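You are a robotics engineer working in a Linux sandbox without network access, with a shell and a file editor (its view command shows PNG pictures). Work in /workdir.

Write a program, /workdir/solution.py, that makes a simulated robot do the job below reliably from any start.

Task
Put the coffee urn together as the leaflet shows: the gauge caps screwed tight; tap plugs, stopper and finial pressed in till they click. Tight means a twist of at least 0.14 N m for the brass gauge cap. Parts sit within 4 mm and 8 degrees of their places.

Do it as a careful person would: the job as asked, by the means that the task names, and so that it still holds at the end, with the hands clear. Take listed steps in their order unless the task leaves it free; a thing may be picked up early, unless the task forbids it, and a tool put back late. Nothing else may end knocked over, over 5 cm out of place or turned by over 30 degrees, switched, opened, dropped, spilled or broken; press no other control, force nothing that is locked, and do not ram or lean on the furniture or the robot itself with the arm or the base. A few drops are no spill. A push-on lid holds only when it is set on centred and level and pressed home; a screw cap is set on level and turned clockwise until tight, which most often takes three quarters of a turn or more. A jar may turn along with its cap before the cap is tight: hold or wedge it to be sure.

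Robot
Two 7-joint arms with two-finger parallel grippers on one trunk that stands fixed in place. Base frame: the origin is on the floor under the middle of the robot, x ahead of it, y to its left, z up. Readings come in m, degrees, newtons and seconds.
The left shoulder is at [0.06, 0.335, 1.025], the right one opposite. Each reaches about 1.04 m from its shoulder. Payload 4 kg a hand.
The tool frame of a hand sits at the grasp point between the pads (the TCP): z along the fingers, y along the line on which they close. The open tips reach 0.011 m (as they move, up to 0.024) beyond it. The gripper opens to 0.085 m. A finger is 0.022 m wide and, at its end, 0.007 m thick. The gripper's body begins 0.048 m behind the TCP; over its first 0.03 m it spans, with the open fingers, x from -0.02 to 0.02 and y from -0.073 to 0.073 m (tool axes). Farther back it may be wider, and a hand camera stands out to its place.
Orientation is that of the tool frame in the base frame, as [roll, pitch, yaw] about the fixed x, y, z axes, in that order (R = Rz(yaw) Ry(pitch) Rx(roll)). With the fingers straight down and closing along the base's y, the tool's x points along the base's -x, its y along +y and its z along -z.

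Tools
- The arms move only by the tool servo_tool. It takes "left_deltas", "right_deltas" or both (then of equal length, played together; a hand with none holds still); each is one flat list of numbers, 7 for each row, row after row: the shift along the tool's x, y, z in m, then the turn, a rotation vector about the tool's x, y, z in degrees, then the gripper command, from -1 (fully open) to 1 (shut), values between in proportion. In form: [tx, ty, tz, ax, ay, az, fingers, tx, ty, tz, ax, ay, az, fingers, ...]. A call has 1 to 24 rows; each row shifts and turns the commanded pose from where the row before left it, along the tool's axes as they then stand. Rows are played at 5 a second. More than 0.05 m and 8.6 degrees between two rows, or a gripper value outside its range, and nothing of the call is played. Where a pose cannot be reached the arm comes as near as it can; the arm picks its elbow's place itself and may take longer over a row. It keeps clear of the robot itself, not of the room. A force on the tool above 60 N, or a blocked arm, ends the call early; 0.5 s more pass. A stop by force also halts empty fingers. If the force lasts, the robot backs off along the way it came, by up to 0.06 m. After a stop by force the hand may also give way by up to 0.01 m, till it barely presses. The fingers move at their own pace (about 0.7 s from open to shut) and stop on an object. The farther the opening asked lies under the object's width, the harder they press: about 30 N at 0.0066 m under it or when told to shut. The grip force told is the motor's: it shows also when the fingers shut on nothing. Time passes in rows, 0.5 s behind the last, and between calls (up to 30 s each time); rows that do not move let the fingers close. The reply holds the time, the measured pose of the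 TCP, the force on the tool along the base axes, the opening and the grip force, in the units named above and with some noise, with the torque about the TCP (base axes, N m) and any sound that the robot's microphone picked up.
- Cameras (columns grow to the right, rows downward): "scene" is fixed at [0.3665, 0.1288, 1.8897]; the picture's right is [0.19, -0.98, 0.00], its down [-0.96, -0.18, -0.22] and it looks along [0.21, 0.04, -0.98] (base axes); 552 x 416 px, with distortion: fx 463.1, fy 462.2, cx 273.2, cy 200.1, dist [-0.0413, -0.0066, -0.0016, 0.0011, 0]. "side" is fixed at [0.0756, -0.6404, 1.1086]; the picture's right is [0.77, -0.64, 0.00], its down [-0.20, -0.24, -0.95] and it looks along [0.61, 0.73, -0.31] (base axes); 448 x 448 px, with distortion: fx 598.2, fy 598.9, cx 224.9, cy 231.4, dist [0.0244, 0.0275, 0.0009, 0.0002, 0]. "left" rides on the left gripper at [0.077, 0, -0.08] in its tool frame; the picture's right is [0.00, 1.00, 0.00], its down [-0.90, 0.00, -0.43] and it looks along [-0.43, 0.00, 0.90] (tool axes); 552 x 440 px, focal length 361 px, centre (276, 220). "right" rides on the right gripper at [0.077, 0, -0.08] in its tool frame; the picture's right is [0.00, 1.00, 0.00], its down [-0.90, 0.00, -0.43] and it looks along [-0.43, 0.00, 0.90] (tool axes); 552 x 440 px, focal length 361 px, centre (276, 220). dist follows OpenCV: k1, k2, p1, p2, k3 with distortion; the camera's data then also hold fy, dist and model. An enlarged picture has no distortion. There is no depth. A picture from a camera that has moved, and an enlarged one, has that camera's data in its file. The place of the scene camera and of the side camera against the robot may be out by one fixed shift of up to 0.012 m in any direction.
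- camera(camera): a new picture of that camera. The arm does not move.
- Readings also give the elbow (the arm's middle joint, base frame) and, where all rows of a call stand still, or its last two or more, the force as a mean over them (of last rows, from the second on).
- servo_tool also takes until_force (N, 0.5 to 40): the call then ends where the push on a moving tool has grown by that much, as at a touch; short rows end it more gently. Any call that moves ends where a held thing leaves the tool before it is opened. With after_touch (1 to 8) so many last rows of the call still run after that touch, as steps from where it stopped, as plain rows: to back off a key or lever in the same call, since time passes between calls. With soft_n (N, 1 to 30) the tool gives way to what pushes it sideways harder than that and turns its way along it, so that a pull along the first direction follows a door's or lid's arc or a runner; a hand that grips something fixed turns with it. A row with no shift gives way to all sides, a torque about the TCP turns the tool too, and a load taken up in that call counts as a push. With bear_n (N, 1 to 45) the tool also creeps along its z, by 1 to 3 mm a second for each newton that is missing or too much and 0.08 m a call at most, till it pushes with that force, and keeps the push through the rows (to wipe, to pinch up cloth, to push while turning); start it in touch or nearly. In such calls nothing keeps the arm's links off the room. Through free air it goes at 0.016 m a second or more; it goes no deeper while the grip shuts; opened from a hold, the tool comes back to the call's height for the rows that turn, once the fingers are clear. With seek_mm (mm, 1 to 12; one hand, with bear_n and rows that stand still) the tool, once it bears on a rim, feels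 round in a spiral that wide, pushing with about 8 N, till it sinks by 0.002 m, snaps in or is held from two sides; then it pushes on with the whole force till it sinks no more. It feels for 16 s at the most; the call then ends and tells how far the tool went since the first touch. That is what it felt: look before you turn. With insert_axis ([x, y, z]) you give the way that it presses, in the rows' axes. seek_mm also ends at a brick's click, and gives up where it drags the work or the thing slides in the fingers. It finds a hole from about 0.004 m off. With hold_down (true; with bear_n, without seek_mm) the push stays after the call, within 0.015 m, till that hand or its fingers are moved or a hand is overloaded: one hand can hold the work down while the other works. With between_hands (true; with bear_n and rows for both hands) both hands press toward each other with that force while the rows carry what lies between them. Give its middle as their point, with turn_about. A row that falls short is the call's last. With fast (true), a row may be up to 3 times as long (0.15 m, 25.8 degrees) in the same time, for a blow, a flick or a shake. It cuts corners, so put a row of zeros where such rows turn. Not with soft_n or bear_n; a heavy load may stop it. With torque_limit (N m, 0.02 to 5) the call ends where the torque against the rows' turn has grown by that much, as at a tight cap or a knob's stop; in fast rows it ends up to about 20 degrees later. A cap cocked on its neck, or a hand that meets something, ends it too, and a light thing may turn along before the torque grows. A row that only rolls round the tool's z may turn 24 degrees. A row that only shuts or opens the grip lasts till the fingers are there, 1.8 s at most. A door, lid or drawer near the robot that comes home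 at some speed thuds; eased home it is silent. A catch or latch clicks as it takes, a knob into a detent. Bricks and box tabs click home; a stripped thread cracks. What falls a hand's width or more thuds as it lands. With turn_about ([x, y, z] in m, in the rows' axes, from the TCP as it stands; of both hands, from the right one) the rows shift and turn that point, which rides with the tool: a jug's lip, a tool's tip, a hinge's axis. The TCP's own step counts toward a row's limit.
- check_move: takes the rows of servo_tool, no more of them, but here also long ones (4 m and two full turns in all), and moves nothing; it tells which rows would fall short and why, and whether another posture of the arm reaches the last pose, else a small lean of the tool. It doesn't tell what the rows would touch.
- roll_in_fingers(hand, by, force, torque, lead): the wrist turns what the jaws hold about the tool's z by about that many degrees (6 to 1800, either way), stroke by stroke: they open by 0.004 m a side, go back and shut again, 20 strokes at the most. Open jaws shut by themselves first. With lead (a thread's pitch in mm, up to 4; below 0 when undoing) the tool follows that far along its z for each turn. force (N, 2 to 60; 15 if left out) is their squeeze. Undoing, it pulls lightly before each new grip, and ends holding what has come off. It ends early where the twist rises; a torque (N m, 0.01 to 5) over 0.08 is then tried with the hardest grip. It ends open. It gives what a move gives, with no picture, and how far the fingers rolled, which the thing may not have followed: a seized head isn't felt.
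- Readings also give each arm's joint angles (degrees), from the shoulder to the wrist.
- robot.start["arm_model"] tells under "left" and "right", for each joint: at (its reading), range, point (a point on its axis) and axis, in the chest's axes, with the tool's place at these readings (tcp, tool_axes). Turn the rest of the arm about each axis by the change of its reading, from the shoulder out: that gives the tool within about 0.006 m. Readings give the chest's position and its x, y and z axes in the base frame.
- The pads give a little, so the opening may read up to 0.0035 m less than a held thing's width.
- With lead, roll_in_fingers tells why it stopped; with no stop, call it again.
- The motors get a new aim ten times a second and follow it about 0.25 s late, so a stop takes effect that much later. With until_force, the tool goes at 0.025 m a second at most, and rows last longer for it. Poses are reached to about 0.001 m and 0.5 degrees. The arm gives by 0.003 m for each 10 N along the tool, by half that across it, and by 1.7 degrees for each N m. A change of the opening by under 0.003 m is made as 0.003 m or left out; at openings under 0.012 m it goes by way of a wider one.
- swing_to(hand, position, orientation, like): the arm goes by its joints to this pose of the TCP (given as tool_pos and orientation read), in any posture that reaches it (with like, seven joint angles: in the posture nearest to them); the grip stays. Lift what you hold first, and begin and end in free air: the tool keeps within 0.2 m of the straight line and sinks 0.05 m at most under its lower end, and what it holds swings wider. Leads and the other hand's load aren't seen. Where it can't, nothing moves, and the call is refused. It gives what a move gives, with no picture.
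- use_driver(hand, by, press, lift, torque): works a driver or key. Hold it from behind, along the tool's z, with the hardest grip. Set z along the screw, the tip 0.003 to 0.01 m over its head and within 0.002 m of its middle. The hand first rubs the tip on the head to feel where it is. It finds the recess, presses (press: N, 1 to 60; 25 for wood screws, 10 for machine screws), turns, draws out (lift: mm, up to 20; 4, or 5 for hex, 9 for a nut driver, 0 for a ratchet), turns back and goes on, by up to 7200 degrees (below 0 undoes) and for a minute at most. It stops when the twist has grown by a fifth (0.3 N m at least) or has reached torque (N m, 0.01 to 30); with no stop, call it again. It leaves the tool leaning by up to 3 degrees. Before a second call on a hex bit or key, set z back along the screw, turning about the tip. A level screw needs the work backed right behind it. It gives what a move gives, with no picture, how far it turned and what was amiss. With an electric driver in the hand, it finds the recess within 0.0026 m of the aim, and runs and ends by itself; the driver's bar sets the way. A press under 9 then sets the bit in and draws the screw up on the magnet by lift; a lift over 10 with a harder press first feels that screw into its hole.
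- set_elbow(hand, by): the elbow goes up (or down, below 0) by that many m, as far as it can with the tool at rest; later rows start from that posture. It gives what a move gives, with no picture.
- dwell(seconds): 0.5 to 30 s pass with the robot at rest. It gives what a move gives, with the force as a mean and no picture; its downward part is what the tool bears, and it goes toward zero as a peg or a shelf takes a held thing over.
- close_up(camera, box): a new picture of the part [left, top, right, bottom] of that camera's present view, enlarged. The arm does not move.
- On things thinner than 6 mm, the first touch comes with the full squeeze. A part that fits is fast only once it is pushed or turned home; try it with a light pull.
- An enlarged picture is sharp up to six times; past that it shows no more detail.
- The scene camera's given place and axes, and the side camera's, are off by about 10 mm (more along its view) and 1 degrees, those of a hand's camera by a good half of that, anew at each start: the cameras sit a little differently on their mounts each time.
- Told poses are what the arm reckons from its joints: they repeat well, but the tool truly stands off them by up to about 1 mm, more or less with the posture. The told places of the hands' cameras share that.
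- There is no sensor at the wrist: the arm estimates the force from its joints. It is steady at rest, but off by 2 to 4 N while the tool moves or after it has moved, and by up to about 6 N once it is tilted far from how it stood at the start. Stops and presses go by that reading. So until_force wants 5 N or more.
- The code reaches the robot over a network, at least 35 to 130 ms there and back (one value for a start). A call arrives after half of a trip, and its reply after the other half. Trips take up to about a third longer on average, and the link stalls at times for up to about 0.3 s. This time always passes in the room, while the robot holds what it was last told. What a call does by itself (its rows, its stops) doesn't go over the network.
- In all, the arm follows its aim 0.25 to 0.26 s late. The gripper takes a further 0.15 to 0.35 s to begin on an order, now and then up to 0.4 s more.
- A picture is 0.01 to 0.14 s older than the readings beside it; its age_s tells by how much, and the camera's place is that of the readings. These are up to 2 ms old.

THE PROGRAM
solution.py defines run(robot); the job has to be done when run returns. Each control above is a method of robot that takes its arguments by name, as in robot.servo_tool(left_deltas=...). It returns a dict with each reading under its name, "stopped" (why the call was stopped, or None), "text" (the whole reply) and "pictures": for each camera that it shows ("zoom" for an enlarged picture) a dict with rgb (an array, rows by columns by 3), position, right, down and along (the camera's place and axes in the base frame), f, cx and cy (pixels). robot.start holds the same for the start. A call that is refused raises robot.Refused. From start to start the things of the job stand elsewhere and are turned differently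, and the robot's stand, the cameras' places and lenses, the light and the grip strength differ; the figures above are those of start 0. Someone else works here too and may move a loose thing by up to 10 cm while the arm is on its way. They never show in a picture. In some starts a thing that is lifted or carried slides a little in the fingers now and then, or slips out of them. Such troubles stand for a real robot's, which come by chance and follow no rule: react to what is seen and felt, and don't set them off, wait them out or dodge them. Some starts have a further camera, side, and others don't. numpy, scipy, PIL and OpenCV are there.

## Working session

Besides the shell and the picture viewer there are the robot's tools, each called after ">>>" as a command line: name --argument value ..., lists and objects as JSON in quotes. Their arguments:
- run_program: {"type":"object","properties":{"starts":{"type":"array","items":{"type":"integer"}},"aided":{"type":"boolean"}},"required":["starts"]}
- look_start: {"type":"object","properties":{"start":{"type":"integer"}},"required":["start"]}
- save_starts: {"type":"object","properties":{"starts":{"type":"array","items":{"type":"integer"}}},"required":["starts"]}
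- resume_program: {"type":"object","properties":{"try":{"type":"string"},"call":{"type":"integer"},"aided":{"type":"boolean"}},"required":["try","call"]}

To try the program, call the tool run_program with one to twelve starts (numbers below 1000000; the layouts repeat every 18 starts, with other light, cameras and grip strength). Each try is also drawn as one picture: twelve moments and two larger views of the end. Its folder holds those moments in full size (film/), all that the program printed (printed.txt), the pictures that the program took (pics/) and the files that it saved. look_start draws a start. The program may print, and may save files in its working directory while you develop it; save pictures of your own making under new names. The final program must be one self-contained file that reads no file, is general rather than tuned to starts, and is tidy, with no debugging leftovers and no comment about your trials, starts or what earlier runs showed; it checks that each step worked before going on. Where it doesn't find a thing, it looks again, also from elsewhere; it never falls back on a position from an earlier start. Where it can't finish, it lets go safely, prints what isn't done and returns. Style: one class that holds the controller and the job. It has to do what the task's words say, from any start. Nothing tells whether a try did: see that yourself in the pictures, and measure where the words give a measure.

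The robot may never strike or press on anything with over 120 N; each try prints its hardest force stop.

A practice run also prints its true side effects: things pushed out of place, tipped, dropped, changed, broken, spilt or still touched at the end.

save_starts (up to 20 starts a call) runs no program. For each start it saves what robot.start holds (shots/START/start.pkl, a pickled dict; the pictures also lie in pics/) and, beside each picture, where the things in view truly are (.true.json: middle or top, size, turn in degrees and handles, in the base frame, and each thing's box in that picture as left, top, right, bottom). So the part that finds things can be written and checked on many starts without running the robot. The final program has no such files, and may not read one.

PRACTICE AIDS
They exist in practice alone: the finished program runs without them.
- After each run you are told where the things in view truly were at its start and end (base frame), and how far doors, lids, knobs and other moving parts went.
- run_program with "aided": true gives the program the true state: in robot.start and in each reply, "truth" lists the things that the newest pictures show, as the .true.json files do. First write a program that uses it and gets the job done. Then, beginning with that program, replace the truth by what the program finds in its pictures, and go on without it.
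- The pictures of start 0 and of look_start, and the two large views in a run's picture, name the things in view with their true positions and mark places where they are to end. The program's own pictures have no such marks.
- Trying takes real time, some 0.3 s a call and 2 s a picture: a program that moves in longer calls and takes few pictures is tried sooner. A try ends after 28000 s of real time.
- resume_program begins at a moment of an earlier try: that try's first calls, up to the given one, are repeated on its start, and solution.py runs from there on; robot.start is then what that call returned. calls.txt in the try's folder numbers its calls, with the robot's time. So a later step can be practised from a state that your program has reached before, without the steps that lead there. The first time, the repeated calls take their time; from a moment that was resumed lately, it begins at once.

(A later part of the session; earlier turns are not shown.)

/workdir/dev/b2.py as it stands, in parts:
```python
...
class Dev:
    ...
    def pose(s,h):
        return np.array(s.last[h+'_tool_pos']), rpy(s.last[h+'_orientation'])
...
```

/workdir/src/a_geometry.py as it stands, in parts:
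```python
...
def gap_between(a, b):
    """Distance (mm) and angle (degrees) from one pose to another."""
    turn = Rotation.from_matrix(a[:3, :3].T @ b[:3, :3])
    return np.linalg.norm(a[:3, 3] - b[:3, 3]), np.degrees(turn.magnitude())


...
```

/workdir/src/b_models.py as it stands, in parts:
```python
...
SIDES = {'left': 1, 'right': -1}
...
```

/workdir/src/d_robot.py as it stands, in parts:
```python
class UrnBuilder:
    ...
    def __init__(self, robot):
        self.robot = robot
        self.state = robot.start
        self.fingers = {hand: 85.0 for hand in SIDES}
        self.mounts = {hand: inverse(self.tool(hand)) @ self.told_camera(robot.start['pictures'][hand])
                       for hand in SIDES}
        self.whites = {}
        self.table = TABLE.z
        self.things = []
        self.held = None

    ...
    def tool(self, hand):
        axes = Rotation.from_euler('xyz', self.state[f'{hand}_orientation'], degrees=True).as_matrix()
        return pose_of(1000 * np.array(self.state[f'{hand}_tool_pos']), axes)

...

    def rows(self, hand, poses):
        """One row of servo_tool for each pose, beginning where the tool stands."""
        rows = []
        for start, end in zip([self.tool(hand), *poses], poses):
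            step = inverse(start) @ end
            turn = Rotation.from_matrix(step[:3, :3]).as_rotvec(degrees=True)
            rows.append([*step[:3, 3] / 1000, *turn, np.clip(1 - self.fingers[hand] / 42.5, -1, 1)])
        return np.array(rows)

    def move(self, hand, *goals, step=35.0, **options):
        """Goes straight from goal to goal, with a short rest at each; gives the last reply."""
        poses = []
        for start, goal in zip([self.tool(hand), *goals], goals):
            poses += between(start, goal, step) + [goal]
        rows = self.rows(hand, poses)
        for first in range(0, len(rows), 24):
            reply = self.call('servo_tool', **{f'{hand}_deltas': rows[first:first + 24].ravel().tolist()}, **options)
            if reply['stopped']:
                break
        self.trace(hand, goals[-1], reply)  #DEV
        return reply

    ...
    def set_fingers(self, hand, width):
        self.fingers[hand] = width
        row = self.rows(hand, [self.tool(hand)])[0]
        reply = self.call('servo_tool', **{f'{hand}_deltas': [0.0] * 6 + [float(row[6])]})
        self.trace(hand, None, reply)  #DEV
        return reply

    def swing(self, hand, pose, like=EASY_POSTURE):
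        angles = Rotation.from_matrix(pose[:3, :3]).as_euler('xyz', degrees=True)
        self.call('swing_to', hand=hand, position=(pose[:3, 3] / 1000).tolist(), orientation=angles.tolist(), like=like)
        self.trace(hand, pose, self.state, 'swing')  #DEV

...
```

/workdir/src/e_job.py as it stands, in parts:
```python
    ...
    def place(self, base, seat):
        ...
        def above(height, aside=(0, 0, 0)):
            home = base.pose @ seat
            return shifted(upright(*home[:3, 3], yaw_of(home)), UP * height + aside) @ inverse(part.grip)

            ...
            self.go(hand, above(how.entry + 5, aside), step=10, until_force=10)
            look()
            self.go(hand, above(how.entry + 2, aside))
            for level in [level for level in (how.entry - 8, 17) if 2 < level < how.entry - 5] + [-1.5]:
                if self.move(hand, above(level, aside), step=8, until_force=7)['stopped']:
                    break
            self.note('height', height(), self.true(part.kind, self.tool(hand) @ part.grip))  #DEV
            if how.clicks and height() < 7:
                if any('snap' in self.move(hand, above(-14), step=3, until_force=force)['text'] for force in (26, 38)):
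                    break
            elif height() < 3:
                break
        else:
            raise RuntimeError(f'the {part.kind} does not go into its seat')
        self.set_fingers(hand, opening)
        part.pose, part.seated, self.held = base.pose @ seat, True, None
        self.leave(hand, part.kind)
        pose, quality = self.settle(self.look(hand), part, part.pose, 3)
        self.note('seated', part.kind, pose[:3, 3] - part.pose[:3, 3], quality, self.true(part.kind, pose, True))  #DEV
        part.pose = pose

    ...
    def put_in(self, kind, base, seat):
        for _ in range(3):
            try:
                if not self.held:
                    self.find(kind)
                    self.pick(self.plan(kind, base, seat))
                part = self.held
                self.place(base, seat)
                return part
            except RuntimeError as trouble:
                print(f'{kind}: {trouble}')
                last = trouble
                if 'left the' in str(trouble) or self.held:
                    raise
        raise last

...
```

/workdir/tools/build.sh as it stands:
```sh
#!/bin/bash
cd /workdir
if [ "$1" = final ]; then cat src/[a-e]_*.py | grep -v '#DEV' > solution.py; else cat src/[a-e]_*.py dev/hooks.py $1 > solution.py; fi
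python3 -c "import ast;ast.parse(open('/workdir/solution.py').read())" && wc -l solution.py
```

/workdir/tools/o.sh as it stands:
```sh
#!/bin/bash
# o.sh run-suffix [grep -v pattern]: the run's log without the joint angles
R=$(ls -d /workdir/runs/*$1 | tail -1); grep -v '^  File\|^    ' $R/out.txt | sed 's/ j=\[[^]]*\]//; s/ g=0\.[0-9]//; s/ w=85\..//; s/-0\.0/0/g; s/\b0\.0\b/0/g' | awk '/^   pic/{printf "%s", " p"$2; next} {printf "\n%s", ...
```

```bash
cd /workdir && python3 tools/pv.py start0 38 39 40 42 43 45 c=3 s=1; python3 - <<'E'
s=open('src/d_robot.py').read()
s=s.replace("""        self.whites = {}
""","""        self.aims = {hand: None for hand in SIDES}
        self.whites = {}
""")
s=s.replace('''    def rows(self, hand, poses):
        """One row of servo_tool for each pose, beginning where the tool stands."""
        rows = []
        for start, end in zip([self.tool(hand), *poses], poses):''','''    def origin(self, hand):
        """Where the next rows begin: at the tool, or at its last aim if something holds it back from there."""
        return self.tool(hand) if self.aims[hand] is None else self.aims[hand]

    def rows(self, hand, poses):
        """One row of servo_tool for each pose."""
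        rows = []
        for start, end in zip([self.origin(hand), *poses], poses):''')
s=s.replace("for start, goal in zip([self.tool(hand), *goals], goals):","for start, goal in zip([self.origin(hand), *goals], goals):")
s=s.replace("""        self.trace(hand, goals[-1], reply)  #DEV
""","""        held_back = gap_between(self.tool(hand), goals[-1])[0] > 2.2
        self.aims[hand] = goals[-1] if held_back and not reply['stopped'] and 'out of reach' not in reply['text'] else None
        self.trace(hand, goals[-1], reply)  #DEV
""")
s=s.replace("""        self.trace(hand, pose, self.state, 'swing')  #DEV""","""        self.aims[hand] = None
        self.trace(hand, pose, self.state, 'swing')  #DEV""")
open('src/d_robot.py','w').write(s)
s=open('src/e_job.py').read()
s=s.replace("""if any('snap' in self.move(hand, above(-14), step=3, until_force=force)['text'] for force in (26, 38)):""","""if any('snap' in self.move(hand, above(-depth), step=4, until_force=38)['text'] for depth in (16, 30)):""")
s=s.replace("""        self.set_fingers(hand, opening)
        part.pose""","""        if self.aims[hand] is not None:
            self.move(hand, self.tool(hand), step=8)
        self.set_fingers(hand, opening)
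        part.pose""")
s=s.replace("""                if 'left the' in str(trouble) or self.held:
                    raise""","""                raise""")
open('src/e_job.py','w').write(s)
E
tools/build.sh
```

```text
1174 solution.py
```

View /workdir/v/a.png

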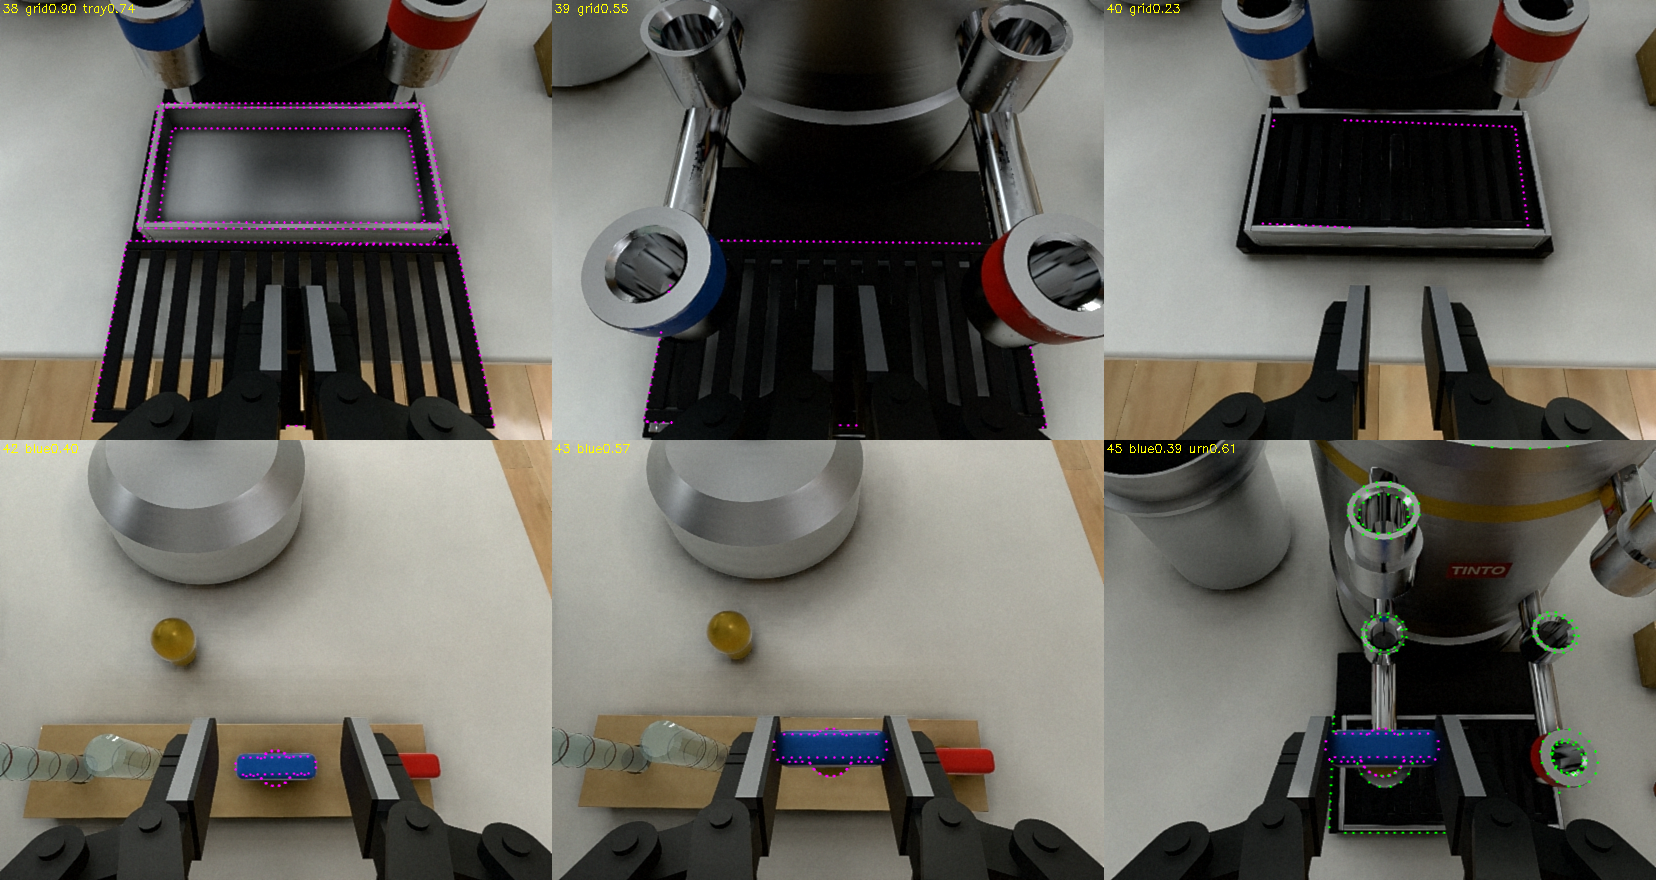

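>>> run_program --starts '[0]' --aided true

```text
start 0: the program ran to its end; ended at 98 s after 71 calls; force stops 0; side effects: urn tray is still touched; picture: runs/022_start0/film.png
truly, at the start (base frame, m): inner coffee pot middle [0.769, 0.288, 0.78], turned -90.0 degrees; brass filter basket middle [0.785, 0.478, 0.75], turned -98.0 degrees; water spreader middle [0.597, 0.505, 0.733], turned -81.0 degrees; domed urn lid middle [0.835, -0.137, 0.765], turned -102.0 degrees; urn drip tray middle [0.545, 0.327, 0.73], turned -81.0 degrees; black drip grid middle [0.65, 0.311, 0.734], turned -90.0 degrees; gauge glass middle [0.648, -0.075, 0.777], turned -95.0 degrees; orange gauge seal middle [0.552, -0.048, 0.724], turned -111.0 degrees; gauge glass middle [0.645, -0.122, 0.777], turned -95.0 degrees; orange gauge seal middle [0.546, -0.117, 0.724], turned -94.0 degrees; brass finial middle [0.718, -0.119, 0.738], turned -112.0 degrees; brass gauge cap middle [0.536, -0.157, 0.734], turned -94.0 degrees; blue tap plug middle [0.641, -0.172, 0.748], turned -95.0 degrees; brass gauge cap middle [0.52, -0.212, 0.734], turned -87.0 degrees; red tap plug middle [0.636, -0.228, 0.748], turned -95.0 degrees; black filler stopper middle [0.549, -0.276, 0.734], turned -121.0 degrees
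truly, at the end (base frame, m): inner coffee pot middle [0.769, 0.288, 0.78], turned -90.0 degrees; brass filter basket middle [0.785, 0.478, 0.75], turned -98.0 degrees; water spreader middle [0.597, 0.505, 0.733], turned -81.0 degrees; domed urn lid middle [0.835, -0.137, 0.765], turned -102.0 degrees; urn drip tray middle [0.493, 0.113, 0.737], turned -89.0 degrees; black drip grid middle [0.65, 0.311, 0.734], turned -90.0 degrees; gauge glass middle [0.648, -0.075, 0.777], turned -95.0 degrees; orange gauge seal middle [0.552, -0.048, 0.724], turned -111.0 degrees; gauge glass middle [0.645, -0.122, 0.777], turned -95.0 degrees; orange gauge seal middle [0.546, -0.117, 0.724], turned -94.0 degrees; brass finial middle [0.718, -0.119, 0.738], turned -112.0 degrees; brass gauge cap middle [0.536, -0.157, 0.734], turned -94.0 degrees; blue tap plug middle [0.641, -0.172, 0.748], turned -95.0 degrees; brass gauge cap middle [0.52, -0.212, 0.734], turned -87.0 degrees; red tap plug middle [0.636, -0.228, 0.748], turned -95.0 degrees; black filler stopper middle [0.549, -0.276, 0.734], turned -121.0 degrees
tray: the left hand did not get where it should: stopped in row 2 (left hand): the force on the tool changed by as much as was asked; the commanded pose now lies on the row's line, as far along as the
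Traceback (most recent call last):
RuntimeError: the left hand did not get where it should: stopped in row 2 (left hand): the force on the tool changed by as much as was asked; the commanded pose now lies on the row's line, as far alon
spent {'servo_tool': (22, 16), 'swing_to': (3, 5), 'check_move': (13, 4), 'camera': (14, 7), 'close_up': (17, 10), 'dwell': (2, 1)} 68 cpu 25
```

```bash
cd /workdir && tools/o.sh start0 | sed -n '/ptray/,$p' | cut -c1-200 | head -22; python3 tools/pv.py start0 28:32 c=4
```

```text
#55 t=76 l [567.7 380.7 1104.4] e[-0.2 0 -0.2][-0.1 0.2 0.1] F[1.3 0.6 -2.5]  p27 ptray
#58 t=80 l [511.1 323.0 791.9] e[1.6 2.1 -0.4][0.3 -0.3 -0.4] F[0.2 -0.2 -0.7] w=23.1  p28
   before [0.7 -1.2 -0.4] 0.65 | true-est [0.8 1.1 0.2] tilt 0
#60 t=82 l [511.6 321.9 776.4] e[1.4 2.0 -0.6][0.3 -0.3 -0.1] F[-0.2 -0.7 -1.0] w=23.1 
#61 t=84 l [511.9 322.3 751.6] e[1.7 2.4 -0.4][0.3 -0.3 -0.1] F[-1.9 -0.7 -0.9] w=23.1 
#62 t=85 l [512.0 322.2 751.7]  F[-1.8 -0.6 -0.8] w=2.7 g=25.3 
#63 t=87 l [511.8 321.5 791.3] e[1.6 1.6 -0.7][0.3 -0.2 -0.1] F[0.2 0.1 -1.8] w=2.7 g=24.8  p29
   grip (0.60 0.61) [0.2 0 -0.4] [-0.3 -0.2 -0.2] | true-est [0.7 0.7 0.9] tilt 0
   place 3.40 -90.00
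#66 t=92 l [453.5 113.7 758.7] e[1.5 2.2 -2.3][0 -0.3 -0.2] F[1.0 -2.0 -1.4] w=2.7 g=25.5  p30
   grip (0.68 0.68) [0 0.1 0] [-0.3 0.5 -0.2] | true-est [0.4 0.5 0.7] tilt 1
   share 0.02
#69 t=95 l [453.5 113.8 759.0] e[1.7 2.2 -1.8][0.5 -0.1 -0.3] F[0.9 -2.1 -1.3] w=2.7 g=25.4 
#71 t=98 l [457.2 113.4 758.6] e[-74.6 1.8 -2.3][0.4 0.1 -0.1] F[-1.3 -0.2 -3.4] w=3.1 g=25.2 ["stopped in row 2 (left hand): the force on the tool changed by as much as was asked; the commanded pose 
tray: the left hand did not get where it should: stopped in row 2 (left hand): the force on the tool changed by as much as was asked; the commanded pose now lies on the row's line, as far along as the
Traceback (most recent call last):
RuntimeError: the left hand did not get where it should: stopped in row 2 (left hand): the force on the tool changed by as much as was asked; the commanded pose now lies on the row's line, as far alon

spent {'servo_tool': (22, 16), 'swing_to': (3, 5), 'check_move': (13, 4), 'camera': (14, 7), 'close_up': (17, 10), 'dwell': (2, 1)} 68 cpu 25Traceback (most recent call last):
  File "/workdir/tools/pv.py", line 8, in <module>
    v=L[k]; im=cv2.resize(cv2.imdecode(v['png'],1),None,fx=sc,fy=sc,interpolation=cv2.INTER_AREA if sc<1 else cv2.INTER_CUBIC); txt=str(v['index'])
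      ~^^^
IndexError: list index out of range
```

View /workdir/v/a.png

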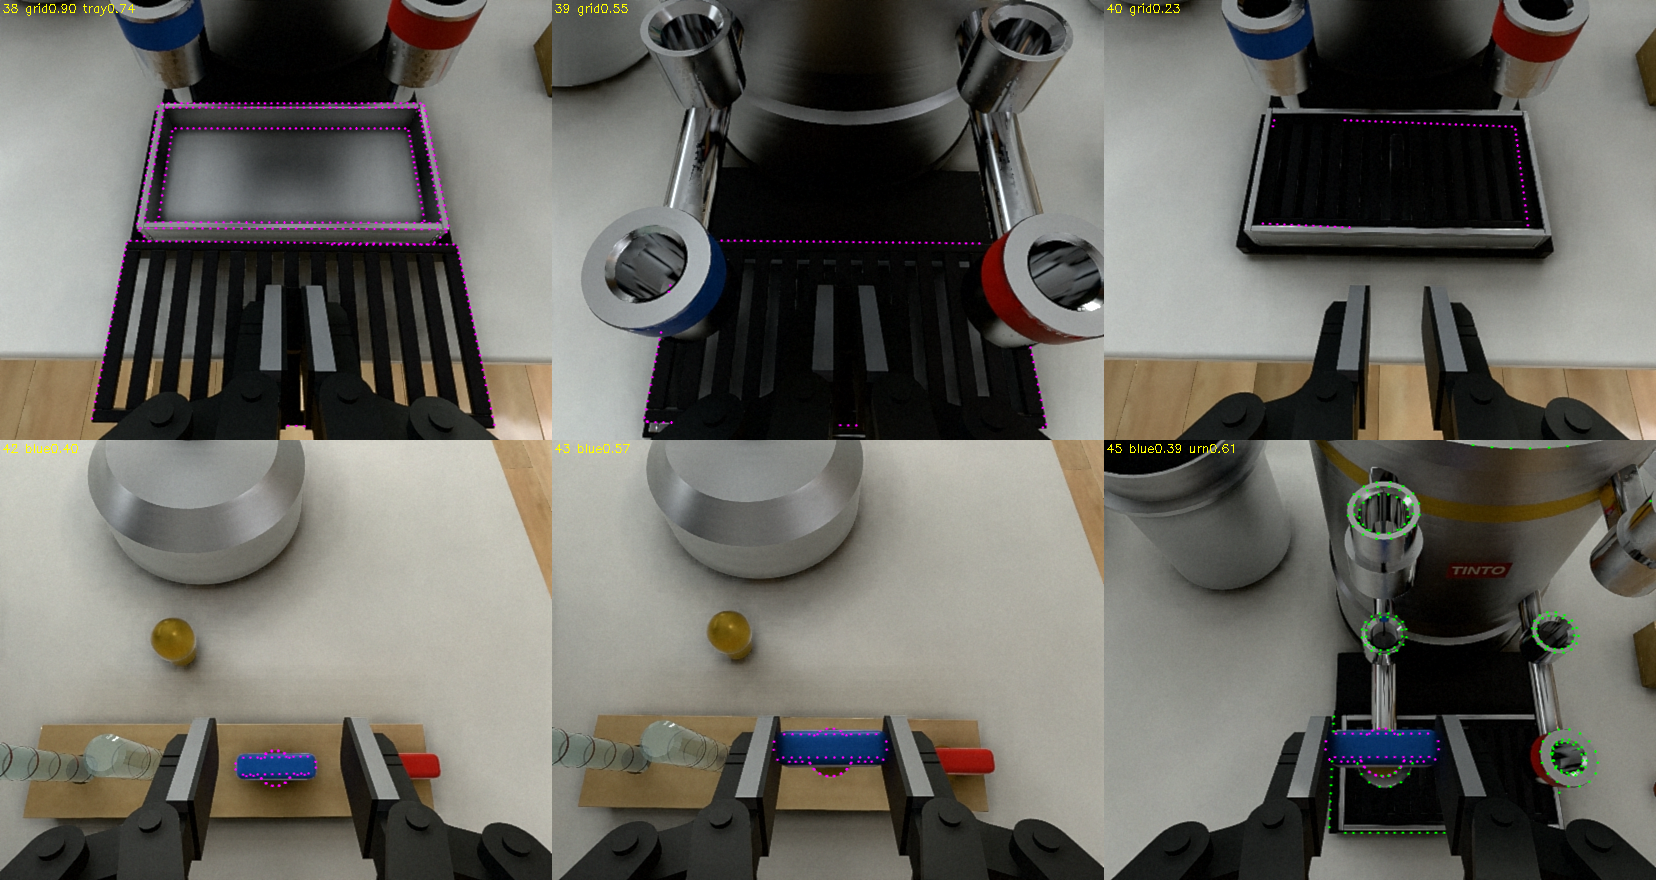

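```bash
cd /workdir; ls; wc -l src/*.py dev/hooks.py; cat src/a_geometry.py src/b_models.py
```

```text
dev
pics
runs
shots
solution.py
src
start0
tools
v
  194 src/a_geometry.py
  152 src/b_models.py
  208 src/c_vision.py
  315 src/d_robot.py
  261 src/e_job.py
   44 dev/hooks.py
 1174 total
import functools
from types import SimpleNamespace

import cv2
import numpy as np
from scipy.optimize import least_squares
from scipy.spatial.transform import Rotation

UP = np.array([0.0, 0.0, 1.0])


# ---------------------------------------------------------------- poses (4 x 4 matrices, mm)

def pose_of(position=(0, 0, 0), rotation=None):
    pose = np.eye(4)
    pose[:3, 3] = position
    if rotation is not None:
        pose[:3, :3] = rotation
    return pose


def turned(degrees):
    """Rotation matrix of a rotation vector given in degrees."""
    return cv2.Rodrigues(np.radians(np.asarray(degrees, float)))[0]


def upright(x=0.0, y=0.0, z=0.0, yaw=0.0):
    return pose_of((x, y, z), turned(UP * yaw))


def nudged(pose, change, pivot=(0, 0, 0)):
    """The pose shifted and turned about a pivot, all six numbers along its own axes."""
    rotation = turned(change[3:])
    return pose @ pose_of(np.add(change[:3], pivot) - rotation @ pivot, rotation)


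def shifted(pose, offset):
    return pose_of(offset) @ pose


def inverse(pose):
    return pose_of(-pose[:3, 3] @ pose[:3, :3], pose[:3, :3].T)


def apply(pose, points):
    return np.asarray(points, float) @ pose[:3, :3].T + pose[:3, 3]


def yaw_of(pose):
    return np.degrees(np.arctan2(pose[1, 0], pose[0, 0]))


def lean_of(pose):
    return np.degrees(np.arccos(np.clip(pose[2, 2], -1, 1)))


def gap_between(a, b):
    """Distance (mm) and angle (degrees) from one pose to another."""
    turn = Rotation.from_matrix(a[:3, :3].T @ b[:3, :3])
    return np.linalg.norm(a[:3, 3] - b[:3, 3]), np.degrees(turn.magnitude())


def hand_axes(heading, tilt):
    """Fingers down and tilted toward the heading, with the camera on the far, upper side."""
    return turned(UP * heading) @ turned((0, -tilt, 0)) @ np.diag([1.0, -1.0, -1.0])


# ---------------------------------------------------------------- shapes

def shape(rings=(), lines=(), sides=(), balls=(), tubes=(), boxes=(), colour=None, spots=()):
    """A thing in its own frame, with the origin under its middle and z up.

    Seen as edges: rings (z, radius[, x, y]), lines (from, to) and the outlines of round sides
    (z0, radius0, z1, radius1) and of balls (z, radius). Solid: tubes (z0, z1, outer, inner[, x, y])
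    and boxes (x0, x1, y0, y1, z0, z1). The spots are points of its surface that show its colour.
    """
    def table(rows, width):
        return np.array([tuple(r) + (0,) * (width - len(r)) for r in rows], float).reshape(-1, width)
    return SimpleNamespace(rings=table(rings, 4), lines=np.array(lines, float).reshape(-1, 2, 3),
                           sides=table(sides, 4), balls=balls, tubes=table(tubes, 6), boxes=table(boxes, 6),
                           colour=colour, spots=table(spots, 3))


def circle(z, radius, count=12):
    angles = np.arange(count) * 2 * np.pi / count
    return [(radius * np.cos(a), radius * np.sin(a), z) for a in angles]


def frame(x0, x1, y0, y1, z):
    corners = [(x0, y0, z), (x1, y0, z), (x1, y1, z), (x0, y1, z)]
    return [(corners[i - 1], corners[i]) for i in range(4)]


def lathe(profile, bore=None, rings=(), **more):
    """A round thing from its profile of (z, radius) pairs; a bore is (z0, z1, radius)."""
    sides = [(*a, *b) for a, b in zip(profile, profile[1:]) if b[0] > a[0]]
    tubes = []
    for z0, r0, z1, r1 in sides:
        steps = np.linspace((z0, r0), (z1, r1), 2 + int(abs(r1 - r0) // 6))
        for (low, a), (high, b) in zip(steps, steps[1:]):
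            hollow = bore is not None and bore[0] <= (low + high) / 2 <= bore[1]
            tubes.append((low, high, min(a, b), bore[2] if hollow else 0))
    mouths = [(z, bore[2]) for z in bore[:2]] if bore else []
    return shape(rings=[*profile, *mouths, *rings], sides=sides, tubes=tubes, **more)


def block(x, y, z0, z1):
    """The edges of a box that reaches x and y to either side."""
    return (frame(-x, x, -y, y, z0) + frame(-x, x, -y, y, z1)
            + [((a, b, z0), (a, b, z1)) for a in (-x, x) for b in (-y, y)])


def edge_points(form, eye, spacing):
    """Points along the edges of a shape as seen from the eye, and the edges' directions."""
    points, directions, lines = [], [], list(form.lines)
    for z, radius, x, y in form.rings:
        count = int(np.clip(2 * np.pi * radius / spacing, 16, 120))
        angles = (np.arange(count) + 0.5) * 2 * np.pi / count
        points.append(np.c_[x + radius * np.cos(angles), y + radius * np.sin(angles), np.full(count, z)])
        directions.append(np.c_[-np.sin(angles), np.cos(angles), np.zeros(count)])
    for z, radius in form.balls:
        sight = eye - UP * z
        axes = np.linalg.svd(sight[None])[2][1:]
        spokes = np.array(circle(0, 1, int(np.clip(2 * np.pi * radius / spacing, 16, 120))))[:, :2] @ axes
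        near = radius ** 2 / (sight @ sight)
        points.append(UP * z + near * sight + radius * np.sqrt(max(1 - near, 0)) * spokes)
        directions.append(np.cross(spokes, sight / np.linalg.norm(sight)))
    for z0, r0, z1, r1 in form.sides:
        cosine = (r0 + (r1 - r0) * (eye[2] - z0) / (z1 - z0)) / max(np.hypot(*eye[:2]), 1e-6)
        if abs(cosine) < 0.95:
            for a in np.arctan2(eye[1], eye[0]) + np.array([-1, 1]) * np.arccos(cosine):
                lines.append(np.array([(r * np.cos(a), r * np.sin(a), z) for z, r in ((z0, r0), (z1, r1))]))
    for start, end in lines:
        length = np.linalg.norm(end - start)
        along = (end - start) / length
        sight = (eye - start) / np.linalg.norm(eye - start)
        count = int(np.clip(length * np.linalg.norm(np.cross(along, sight)) / spacing + 0.5, 0, 50))
        points.append(start + np.outer((np.arange(count) + 0.5) / max(count, 1), end - start))
        directions.append(np.tile(along, (count, 1)))
    return np.vstack(points), np.vstack(directions)


def hidden(form, points, eye, margin):
    """Which points the shape's solids, grown by the margin, hide from the eye."""
    rays = eye - points
    rays = np.where(np.abs(rays) < 1e-9, 1e-9, rays)
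    result = np.zeros(len(points), bool)
    for z0, z1, outer, inner, x, y in form.tubes:
        ends = (np.array([[z0 - margin], [z1 + margin]]) - points[:, 2]) / rays[:, 2]
        first, last = np.maximum(ends.min(0), 0), np.minimum(ends.max(0), 1)
        flat, way = points[:, :2] - (x, y), rays[:, :2]
        nearest = np.clip(-(flat * way).sum(1) / (way * way).sum(1), first, last)
        radii = np.linalg.norm(flat + np.array([first, nearest, last])[..., None] * way, axis=2)
        result |= (first < last) & (radii[1] < outer + margin) & (radii.max(0) > (inner - margin) * (inner > 0))
    for box in form.boxes:
        ends = (np.array([box[0::2] - margin, box[1::2] + margin])[:, None] - points) / rays
        result |= np.maximum(ends.min(0).max(1), 0) < np.minimum(ends.max(0).min(1), 1)
    return result


def skin(form, spacing):
    """Points all over the surface of the shape's solids."""
    def spread(low, high):
        return np.linspace(low, high, 2 + int((high - low) // spacing))
    points = []
    for z0, z1, outer, _, x, y in form.tubes:
        points += [np.add(circle(z, outer, 8 + int(6 * outer // spacing)), (x, y, 0)) for z in spread(z0, z1)]
    for box in form.boxes:
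        cells = np.stack(np.meshgrid(*(spread(*box[k:k + 2]) for k in (0, 2, 4))), -1).reshape(-1, 3)
        points.append(cells[((cells == box[0::2]) | (cells == box[1::2])).any(1)])
    return np.vstack(points)


def gaps_to(form, points, within):
    """For each of the shape's solids its distance from the nearest point, below zero where one lies inside."""
    ends = np.r_[form.boxes, [(x - r, x + r, y - r, y + r, z0, z1) for z0, z1, r, _, x, y in form.tubes] or np.zeros((0, 6))]
    points = points[((points > ends[:, 0::2].min(0) - within) & (points < ends[:, 1::2].max(0) + within)).all(1)]
    if len(points) == 0:
        return []
    beyond = [np.maximum(box[0::2] - points, points - box[1::2]) for box in form.boxes]
    for z0, z1, outer, inner, x, y in form.tubes:
        radii = np.hypot(points[:, 0] - x, points[:, 1] - y)
        beyond.append(np.c_[np.maximum(radii - outer, inner - radii if inner else -outer),
                            np.maximum(z0 - points[:, 2], points[:, 2] - z1)])
    return [(np.linalg.norm(np.maximum(b, 0), axis=1) + np.minimum(b.max(1), 0)).min() for b in beyond]


def between(start, end, step, turn_step=8.0):
    """Poses in even steps along the straight way from start to end, the start left out."""
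    turn = Rotation.from_matrix(start[:3, :3].T @ end[:3, :3]).as_rotvec(degrees=True)
    shift = end[:3, 3] - start[:3, 3]
    count = int(max(np.linalg.norm(shift) / step, np.linalg.norm(turn) / turn_step)) + 1
    return [pose_of(start[:3, 3] + share * shift, start[:3, :3] @ turned(share * turn))
            for share in np.arange(1, count + 1) / count]


EDGE_CONTRAST = 0.035
EDGE_NOISE = 0.5

# Ranges of log(red / green), log(green / blue) and log(brightness), all against the table's white.
COLOURS = {
    'brass': ((0.08, 0.36), (0.35, 9), (-1.6, 9)), 'wood': ((0.08, 0.36), (0.2, 1.0), (-1.2, 9)),
    'orange': ((0.36, 1.0), (0.5, 9), (-1.4, 9)), 'red': ((0.85, 9), (-0.5, 1.0), (-1.4, 9)),
    'blue': ((-9, -0.1), (-9, -0.3), (-1.4, 9)), 'black': ((-9, 9), (-9, 9), (-9, -1.2)),
    'grey': ((-0.12, 0.12), (-0.2, 0.12), (-3, 9)), 'green': ((-0.4, -0.025), (-0.1, 0.4), (-1.4, 9))}


def tip_of(width):
    """How far the finger tips reach beyond the TCP at this opening."""
    return 24.3 - 57.15 + np.sqrt(57.15 ** 2 - (width / 2 - 6.2) ** 2)


def gripper_shape(width):
    """The fingers with their links, and the whole hand with its camera and wrist, in the tool frame."""
    tip, half = tip_of(width), width / 2
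    finger = [(-10.8, 10.8, half, half + 7, tip - 37.5, tip), (-9, 9, half, half + 13, tip - 37.5, tip - 6),
              (-14, 14, half + 8, half + 20, tip - 42, tip - 28), (-14, 14, half + 3, half + 31, tip - 58, tip - 40),
              (-19, 19, 0, 62 + 0.13 * width, -100, -62), (-19, 19, half + 3, 48 + 0.25 * width, -66, tip - 56)]
    fingers = finger + [(x0, x1, -y1, -y0, z0, z1) for x0, x1, y0, y1, z0, z1 in finger]
    body = [(-20, 20, -38, 38, -100, -48), (-55, 38, -38, 38, -145, -83), (38, 99, -24, 24, -125, -83),
            (-46, 80, -46, 46, -180, -140), (-48, 48, -48, 48, -350, -180)]
    strip = [((y, -37), (y, -7)) for y in (0.15, 1.8, 7.1)] + [((2, z), (6.5, z)) for z in (-37.25, -2.55)]
    lines = [[(10.5, side * (half + y), tip + z) for y, z in line] for line in strip for side in (-1, 1)]
    return shape(lines=lines, boxes=fingers), shape(boxes=fingers + body)


GAUGES = [(-94, 40), (-94, -40)]
TAPS = [(-150, 40), (-150, -40)]
FILLER = (0, -99)

URN = shape(
    rings=[(198, 76.4), (198, 73.2), (196.5, 71.55), (190, 57.8), (187.7, 55.7)]
    + [(*ring, *at) for at in GAUGES for ring in ((195, 9.6), (195, 7.9), (193.6, 6.6), (116, 10.6), (116, 8.65))]
    + [(*ring, *at) for at in TAPS for ring in ((108, 12.2), (108, 7.65), (106.6, 6.56))]
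    + [(*ring, *FILLER) for ring in ((186, 15), (186, 12.27), (184.6, 11.15))],
    lines=[((-190, -70, z), (-190, 70, z)) for z in (0,)]
    + [((-188, y, z), (-110, y, z)) for y in (-76.6, 76.6) for z in (0, 12)],
    tubes=[(0, 190, 75, 58), (190, 198, 76.4, 73.2), (151, 186, 15, 12.3, *FILLER)]
    + [(*tube, *at) for at in GAUGES for tube in ((183, 195, 9.6, 7.9), (167, 183, 11.6, 0), (92, 116, 10.6, 8.7))]
    + [(*tube, *at) for at in TAPS for tube in ((80, 108, 12.2, 7.7), (67, 80, 5, 0))],
    boxes=[(-190, -60, -76.6, 76.6, 0, 4), (-190, -109, 71.5, 76.6, 0, 12), (-190, -109, -76.6, -71.5, 0, 12),
           (-113, -109, -76.6, 76.6, 0, 12), (-140, -60, 34, 46, 88, 100), (-140, -60, -46, -34, 88, 100)])


def plug_shape(colour):
    handle = [((x, -16, 41.75), (x, 16, 41.75)) for x in (-3.6, 3.6)]
    handle += [((-2.5, y, 41.75), (2.5, y, 41.75)) for y in (-17.75, 17.75)]
    handle += [((x, y, 25), (x, y, 40)) for x in (-3.6, 3.6) for y in (-17.75, 17.75)]
    handle += [((x, y, 23.3), (x, y + 7, 23.3)) for x in (-3.6, 3.6) for y in (-16, 9)]
    return lathe([(0, 6), (18, 6), (18, 8.5), (22, 8.5)], lines=handle, boxes=[(-3.6, 3.6, -17.75, 17.75, 23.3, 41.75)],
                 colour=colour, spots=[(x, y, z) for y in (-12, -4, 4, 12) for x, z in ((0, 42), (-4, 33), (4, 33))])


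SHAPES = {
    'urn': URN,
    'rack': shape(lines=block(20, 100, 0, 25), boxes=[(-20, 20, -100, 100, 0, 25)], colour='wood',
                  spots=[(x, y, 25) for x in (-15, 15) for y in range(-90, 91, 20)]),
    'tray': shape(lines=block(70, 36, 0, 20) + frame(-67, 67, -33, 33, 20) + frame(-67, 67, -33, 33, 3),
                  boxes=[(-70, 70, -36, 36, 0, 3), (-70, 70, -36, -33, 0, 20), (-70, 70, 33, 36, 0, 20),
                         (-70, -67, -36, 36, 0, 20), (67, 70, -36, 36, 0, 20)],
                  colour='grey', spots=[(x, y, 3) for y in (-20, 0, 20) for x in (-50, -25, 0, 25, 50)]),
    'grid': shape(lines=block(32, 66, 0, 10), boxes=[(-32, 32, -66, 66, 0, 10), (-12, 12, -3, 3, 10, 28)],
                  colour='black', spots=[(x, y, 10) for x in (-29, 0, 29) for y in range(-63, 64, 21)]),
    'blue plug': plug_shape('blue'),
    'red plug': plug_shape('red'),
    'glass': lathe([(0, 6), (105, 6)], rings=[(z, 6.4) for z in (22, 37.5, 53, 68, 83)],
                   colour='green', spots=circle(105, 3, 6) + circle(95, 6, 6)),
    'seal': lathe([(0, 9.35), (9, 9.35)], bore=(0, 8.3, 6.5), colour='orange', spots=circle(9, 8)),
    'cap': lathe([(0, 13.75), (26.3, 13.7), (28, 12.3)], colour='brass', spots=circle(28, 8) + circle(14, 14)),
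    'stopper': lathe([(0, 10.2), (12, 10.4), (12, 15), (25, 15), (28, 12)], colour='black',
                     spots=circle(28, 8) + circle(19, 15)),
    'pot': lathe([(0, 54), (100, 54), (100, 63), (103, 63), (103, 54), (120, 54)], bore=(3, 118.6, 50.5),
                 colour='grey', spots=circle(103, 59) + circle(3, 30)),
    'basket': lathe([(0, 46.8), (45, 47), (45, 55.85), (48, 55.85), (48, 47), (61, 47)], bore=(38, 59.8, 43.9),
                    rings=[(38, 36.7)], colour='brass', spots=circle(48, 53) + circle(25, 47)),
    'spreader': lathe([(0, 41.55), (2, 41.55), (2, 3.3), (7, 3.3), (7, 9), (23, 9), (25.5, 7)], colour='black',
                      spots=circle(25.5, 4, 6) + circle(16, 9, 6)),
    'lid': lathe([(0.5, 70), (35.8, 70), (52, 52), (62, 12.3), (78, 12.3), (80, 10.5), (80, 4), (90, 4)],
                 colour='black', spots=circle(80, 8, 6) + circle(70, 12.3, 6)),
    'finial': shape(rings=[(0, 9.5), (13, 9.5)], sides=[(0, 9.5, 13, 9.5)], balls=[(21.5, 12.45)],
                    tubes=[(0, 16, 9.5, 0), (16, 27, 11, 0), (19.5, 23.5, 12.3, 0), (27, 37, 5, 0)], colour='brass',
                    spots=circle(30, 9.5) + circle(7, 9.5)),
}
COUNTS = {kind: 2 if kind in ('glass', 'seal', 'cap') else 1 for kind in SHAPES}
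RACK_FEET = {'glass': 5, 'blue plug': 7, 'red plug': 7}
OBLONG = ('rack', 'tray', 'grid', 'blue plug', 'red plug')


def handling(width, low, back, tilts, entry, spots=((0, 0),), spare=(13, 7), lift=25, slide=0, clicks=False, soft=False):
    """How a part is held and put in, in its own frame.

    The fingers close along its y on a spot of this width; the pads' lowest corner is at the height
    low, so far back from the spot. The hand's tilts and spare openings are listed best first. The
    part comes free after the lift, and meets its seat's guides at the entry height; where there is
    no room above the seat, it slides in from so far in front.
    """
    return SimpleNamespace(**locals())


HANDLING = {
    'tray': handling(3, 8, 10, (8, 0), 0, spots=((0, -34.5), (0, 34.5)), spare=(20, 12), slide=80),
    'grid': handling(6, 12, 2, (50,), 16, spare=(18, 12), slide=80),
    'blue plug': handling(36, 24, 3, (45,), 18, spare=(7,), lift=35, clicks=True),
    'red plug': handling(36, 24, 3, (45,), 18, spare=(7,), lift=35, clicks=True),
    'glass': handling(12, 94, 1.5, (35, 25, 45), 92, lift=35),
    'seal': handling(18.7, 1.5, 4, (20, 30, 40), 13, soft=True),
    'cap': handling(27.6, 12, 4, (25, 35, 45), 16),
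    'stopper': handling(29.6, 13.5, 3, (30, 40, 20), 12, clicks=True),
    'pot': handling(5, 105, 6, (30, 40, 20), 104, spots=((0, 52.2), (0, -52.2)), spare=(17,)),
    'basket': handling(3.5, 50, 4, (30, 40, 20), 45, spots=((0, 45.5), (0, -45.5)), spare=(17,)),
    'spreader': handling(18, 9, 5, (20, 30), 23),
    'lid': handling(24.6, 64, 2, (35, 45, 25), 38),
    'finial': handling(24.5, 10, 2, (35, 45, 25, 55), 11, clicks=True),
}

# The leaflet's steps in their order: the part, what it goes on, and its seat there.
LEAFLET = [
    ('tray', 'urn', upright(-150, 0, 4, -90)), ('grid', 'tray', upright(0, 0, 4, 90)),
    ('blue plug', 'urn', upright(*TAPS[0], 90)), ('red plug', 'urn', upright(*TAPS[1], 90)),
    *((kind, 'urn', upright(*at, z)) for kind, z in (('glass', 103), ('seal', 195), ('cap', 190)) for at in GAUGES),
    ('stopper', 'urn', upright(*FILLER, 174)), ('pot', 'urn', upright(z=90)), ('basket', 'urn', upright(z=165)),
    ('spreader', 'basket', upright(z=38)), ('lid', 'urn', upright(z=190)), ('finial', 'lid', upright(z=80)),
]
CAP_TIGHT = 186
CAP_PITCH = 1.5
CAP_TORQUE = 0.28

TABLE = SimpleNamespace(x=(490, 960), y=(-350, 680), z=720)
SHOULDERS = {'left': np.array([60, 335, 1025]), 'right': np.array([60, -335, 1025])}
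SIDES = {'left': 1, 'right': -1}
EASY_POSTURE = [0, 20, 0, 100, 0, 50, 0]
FREE_HEIGHT = 1120

# Viewpoints over a hand's half of the table: x, distance from the middle, height, heading and tilt.
VIEWPOINTS = [(600, 275, 490, 0, 30), (620, 0, 500, 0, 30), (760, 260, 460, 0, 25), (660, 400, 440, -60, 40),
              (520, 250, 440, 0, 25), (780, 60, 480, -10, 32)]

# The loose things in the order of the search, and the likeness from which each is taken as found.
SURE = {'grid': 0.6, 'basket': 0.5, 'pot': 0.42, 'lid': 0.38, 'spreader': 0.42, 'tray': 0.38, 'rack': 0.3, 'blue plug': 0.33,
        'red plug': 0.33, 'glass': 0.18, 'stopper': 0.45, 'cap': 0.4, 'finial': 0.5, 'seal': 0.45}
RIVALS = {'cap': [('finial', -0.15)], 'finial': [('cap', 0.15)]}


@functools.lru_cache(maxsize=None)
def hand_skin(width):
    return skin(gripper_shape(width)[1], 6)
```

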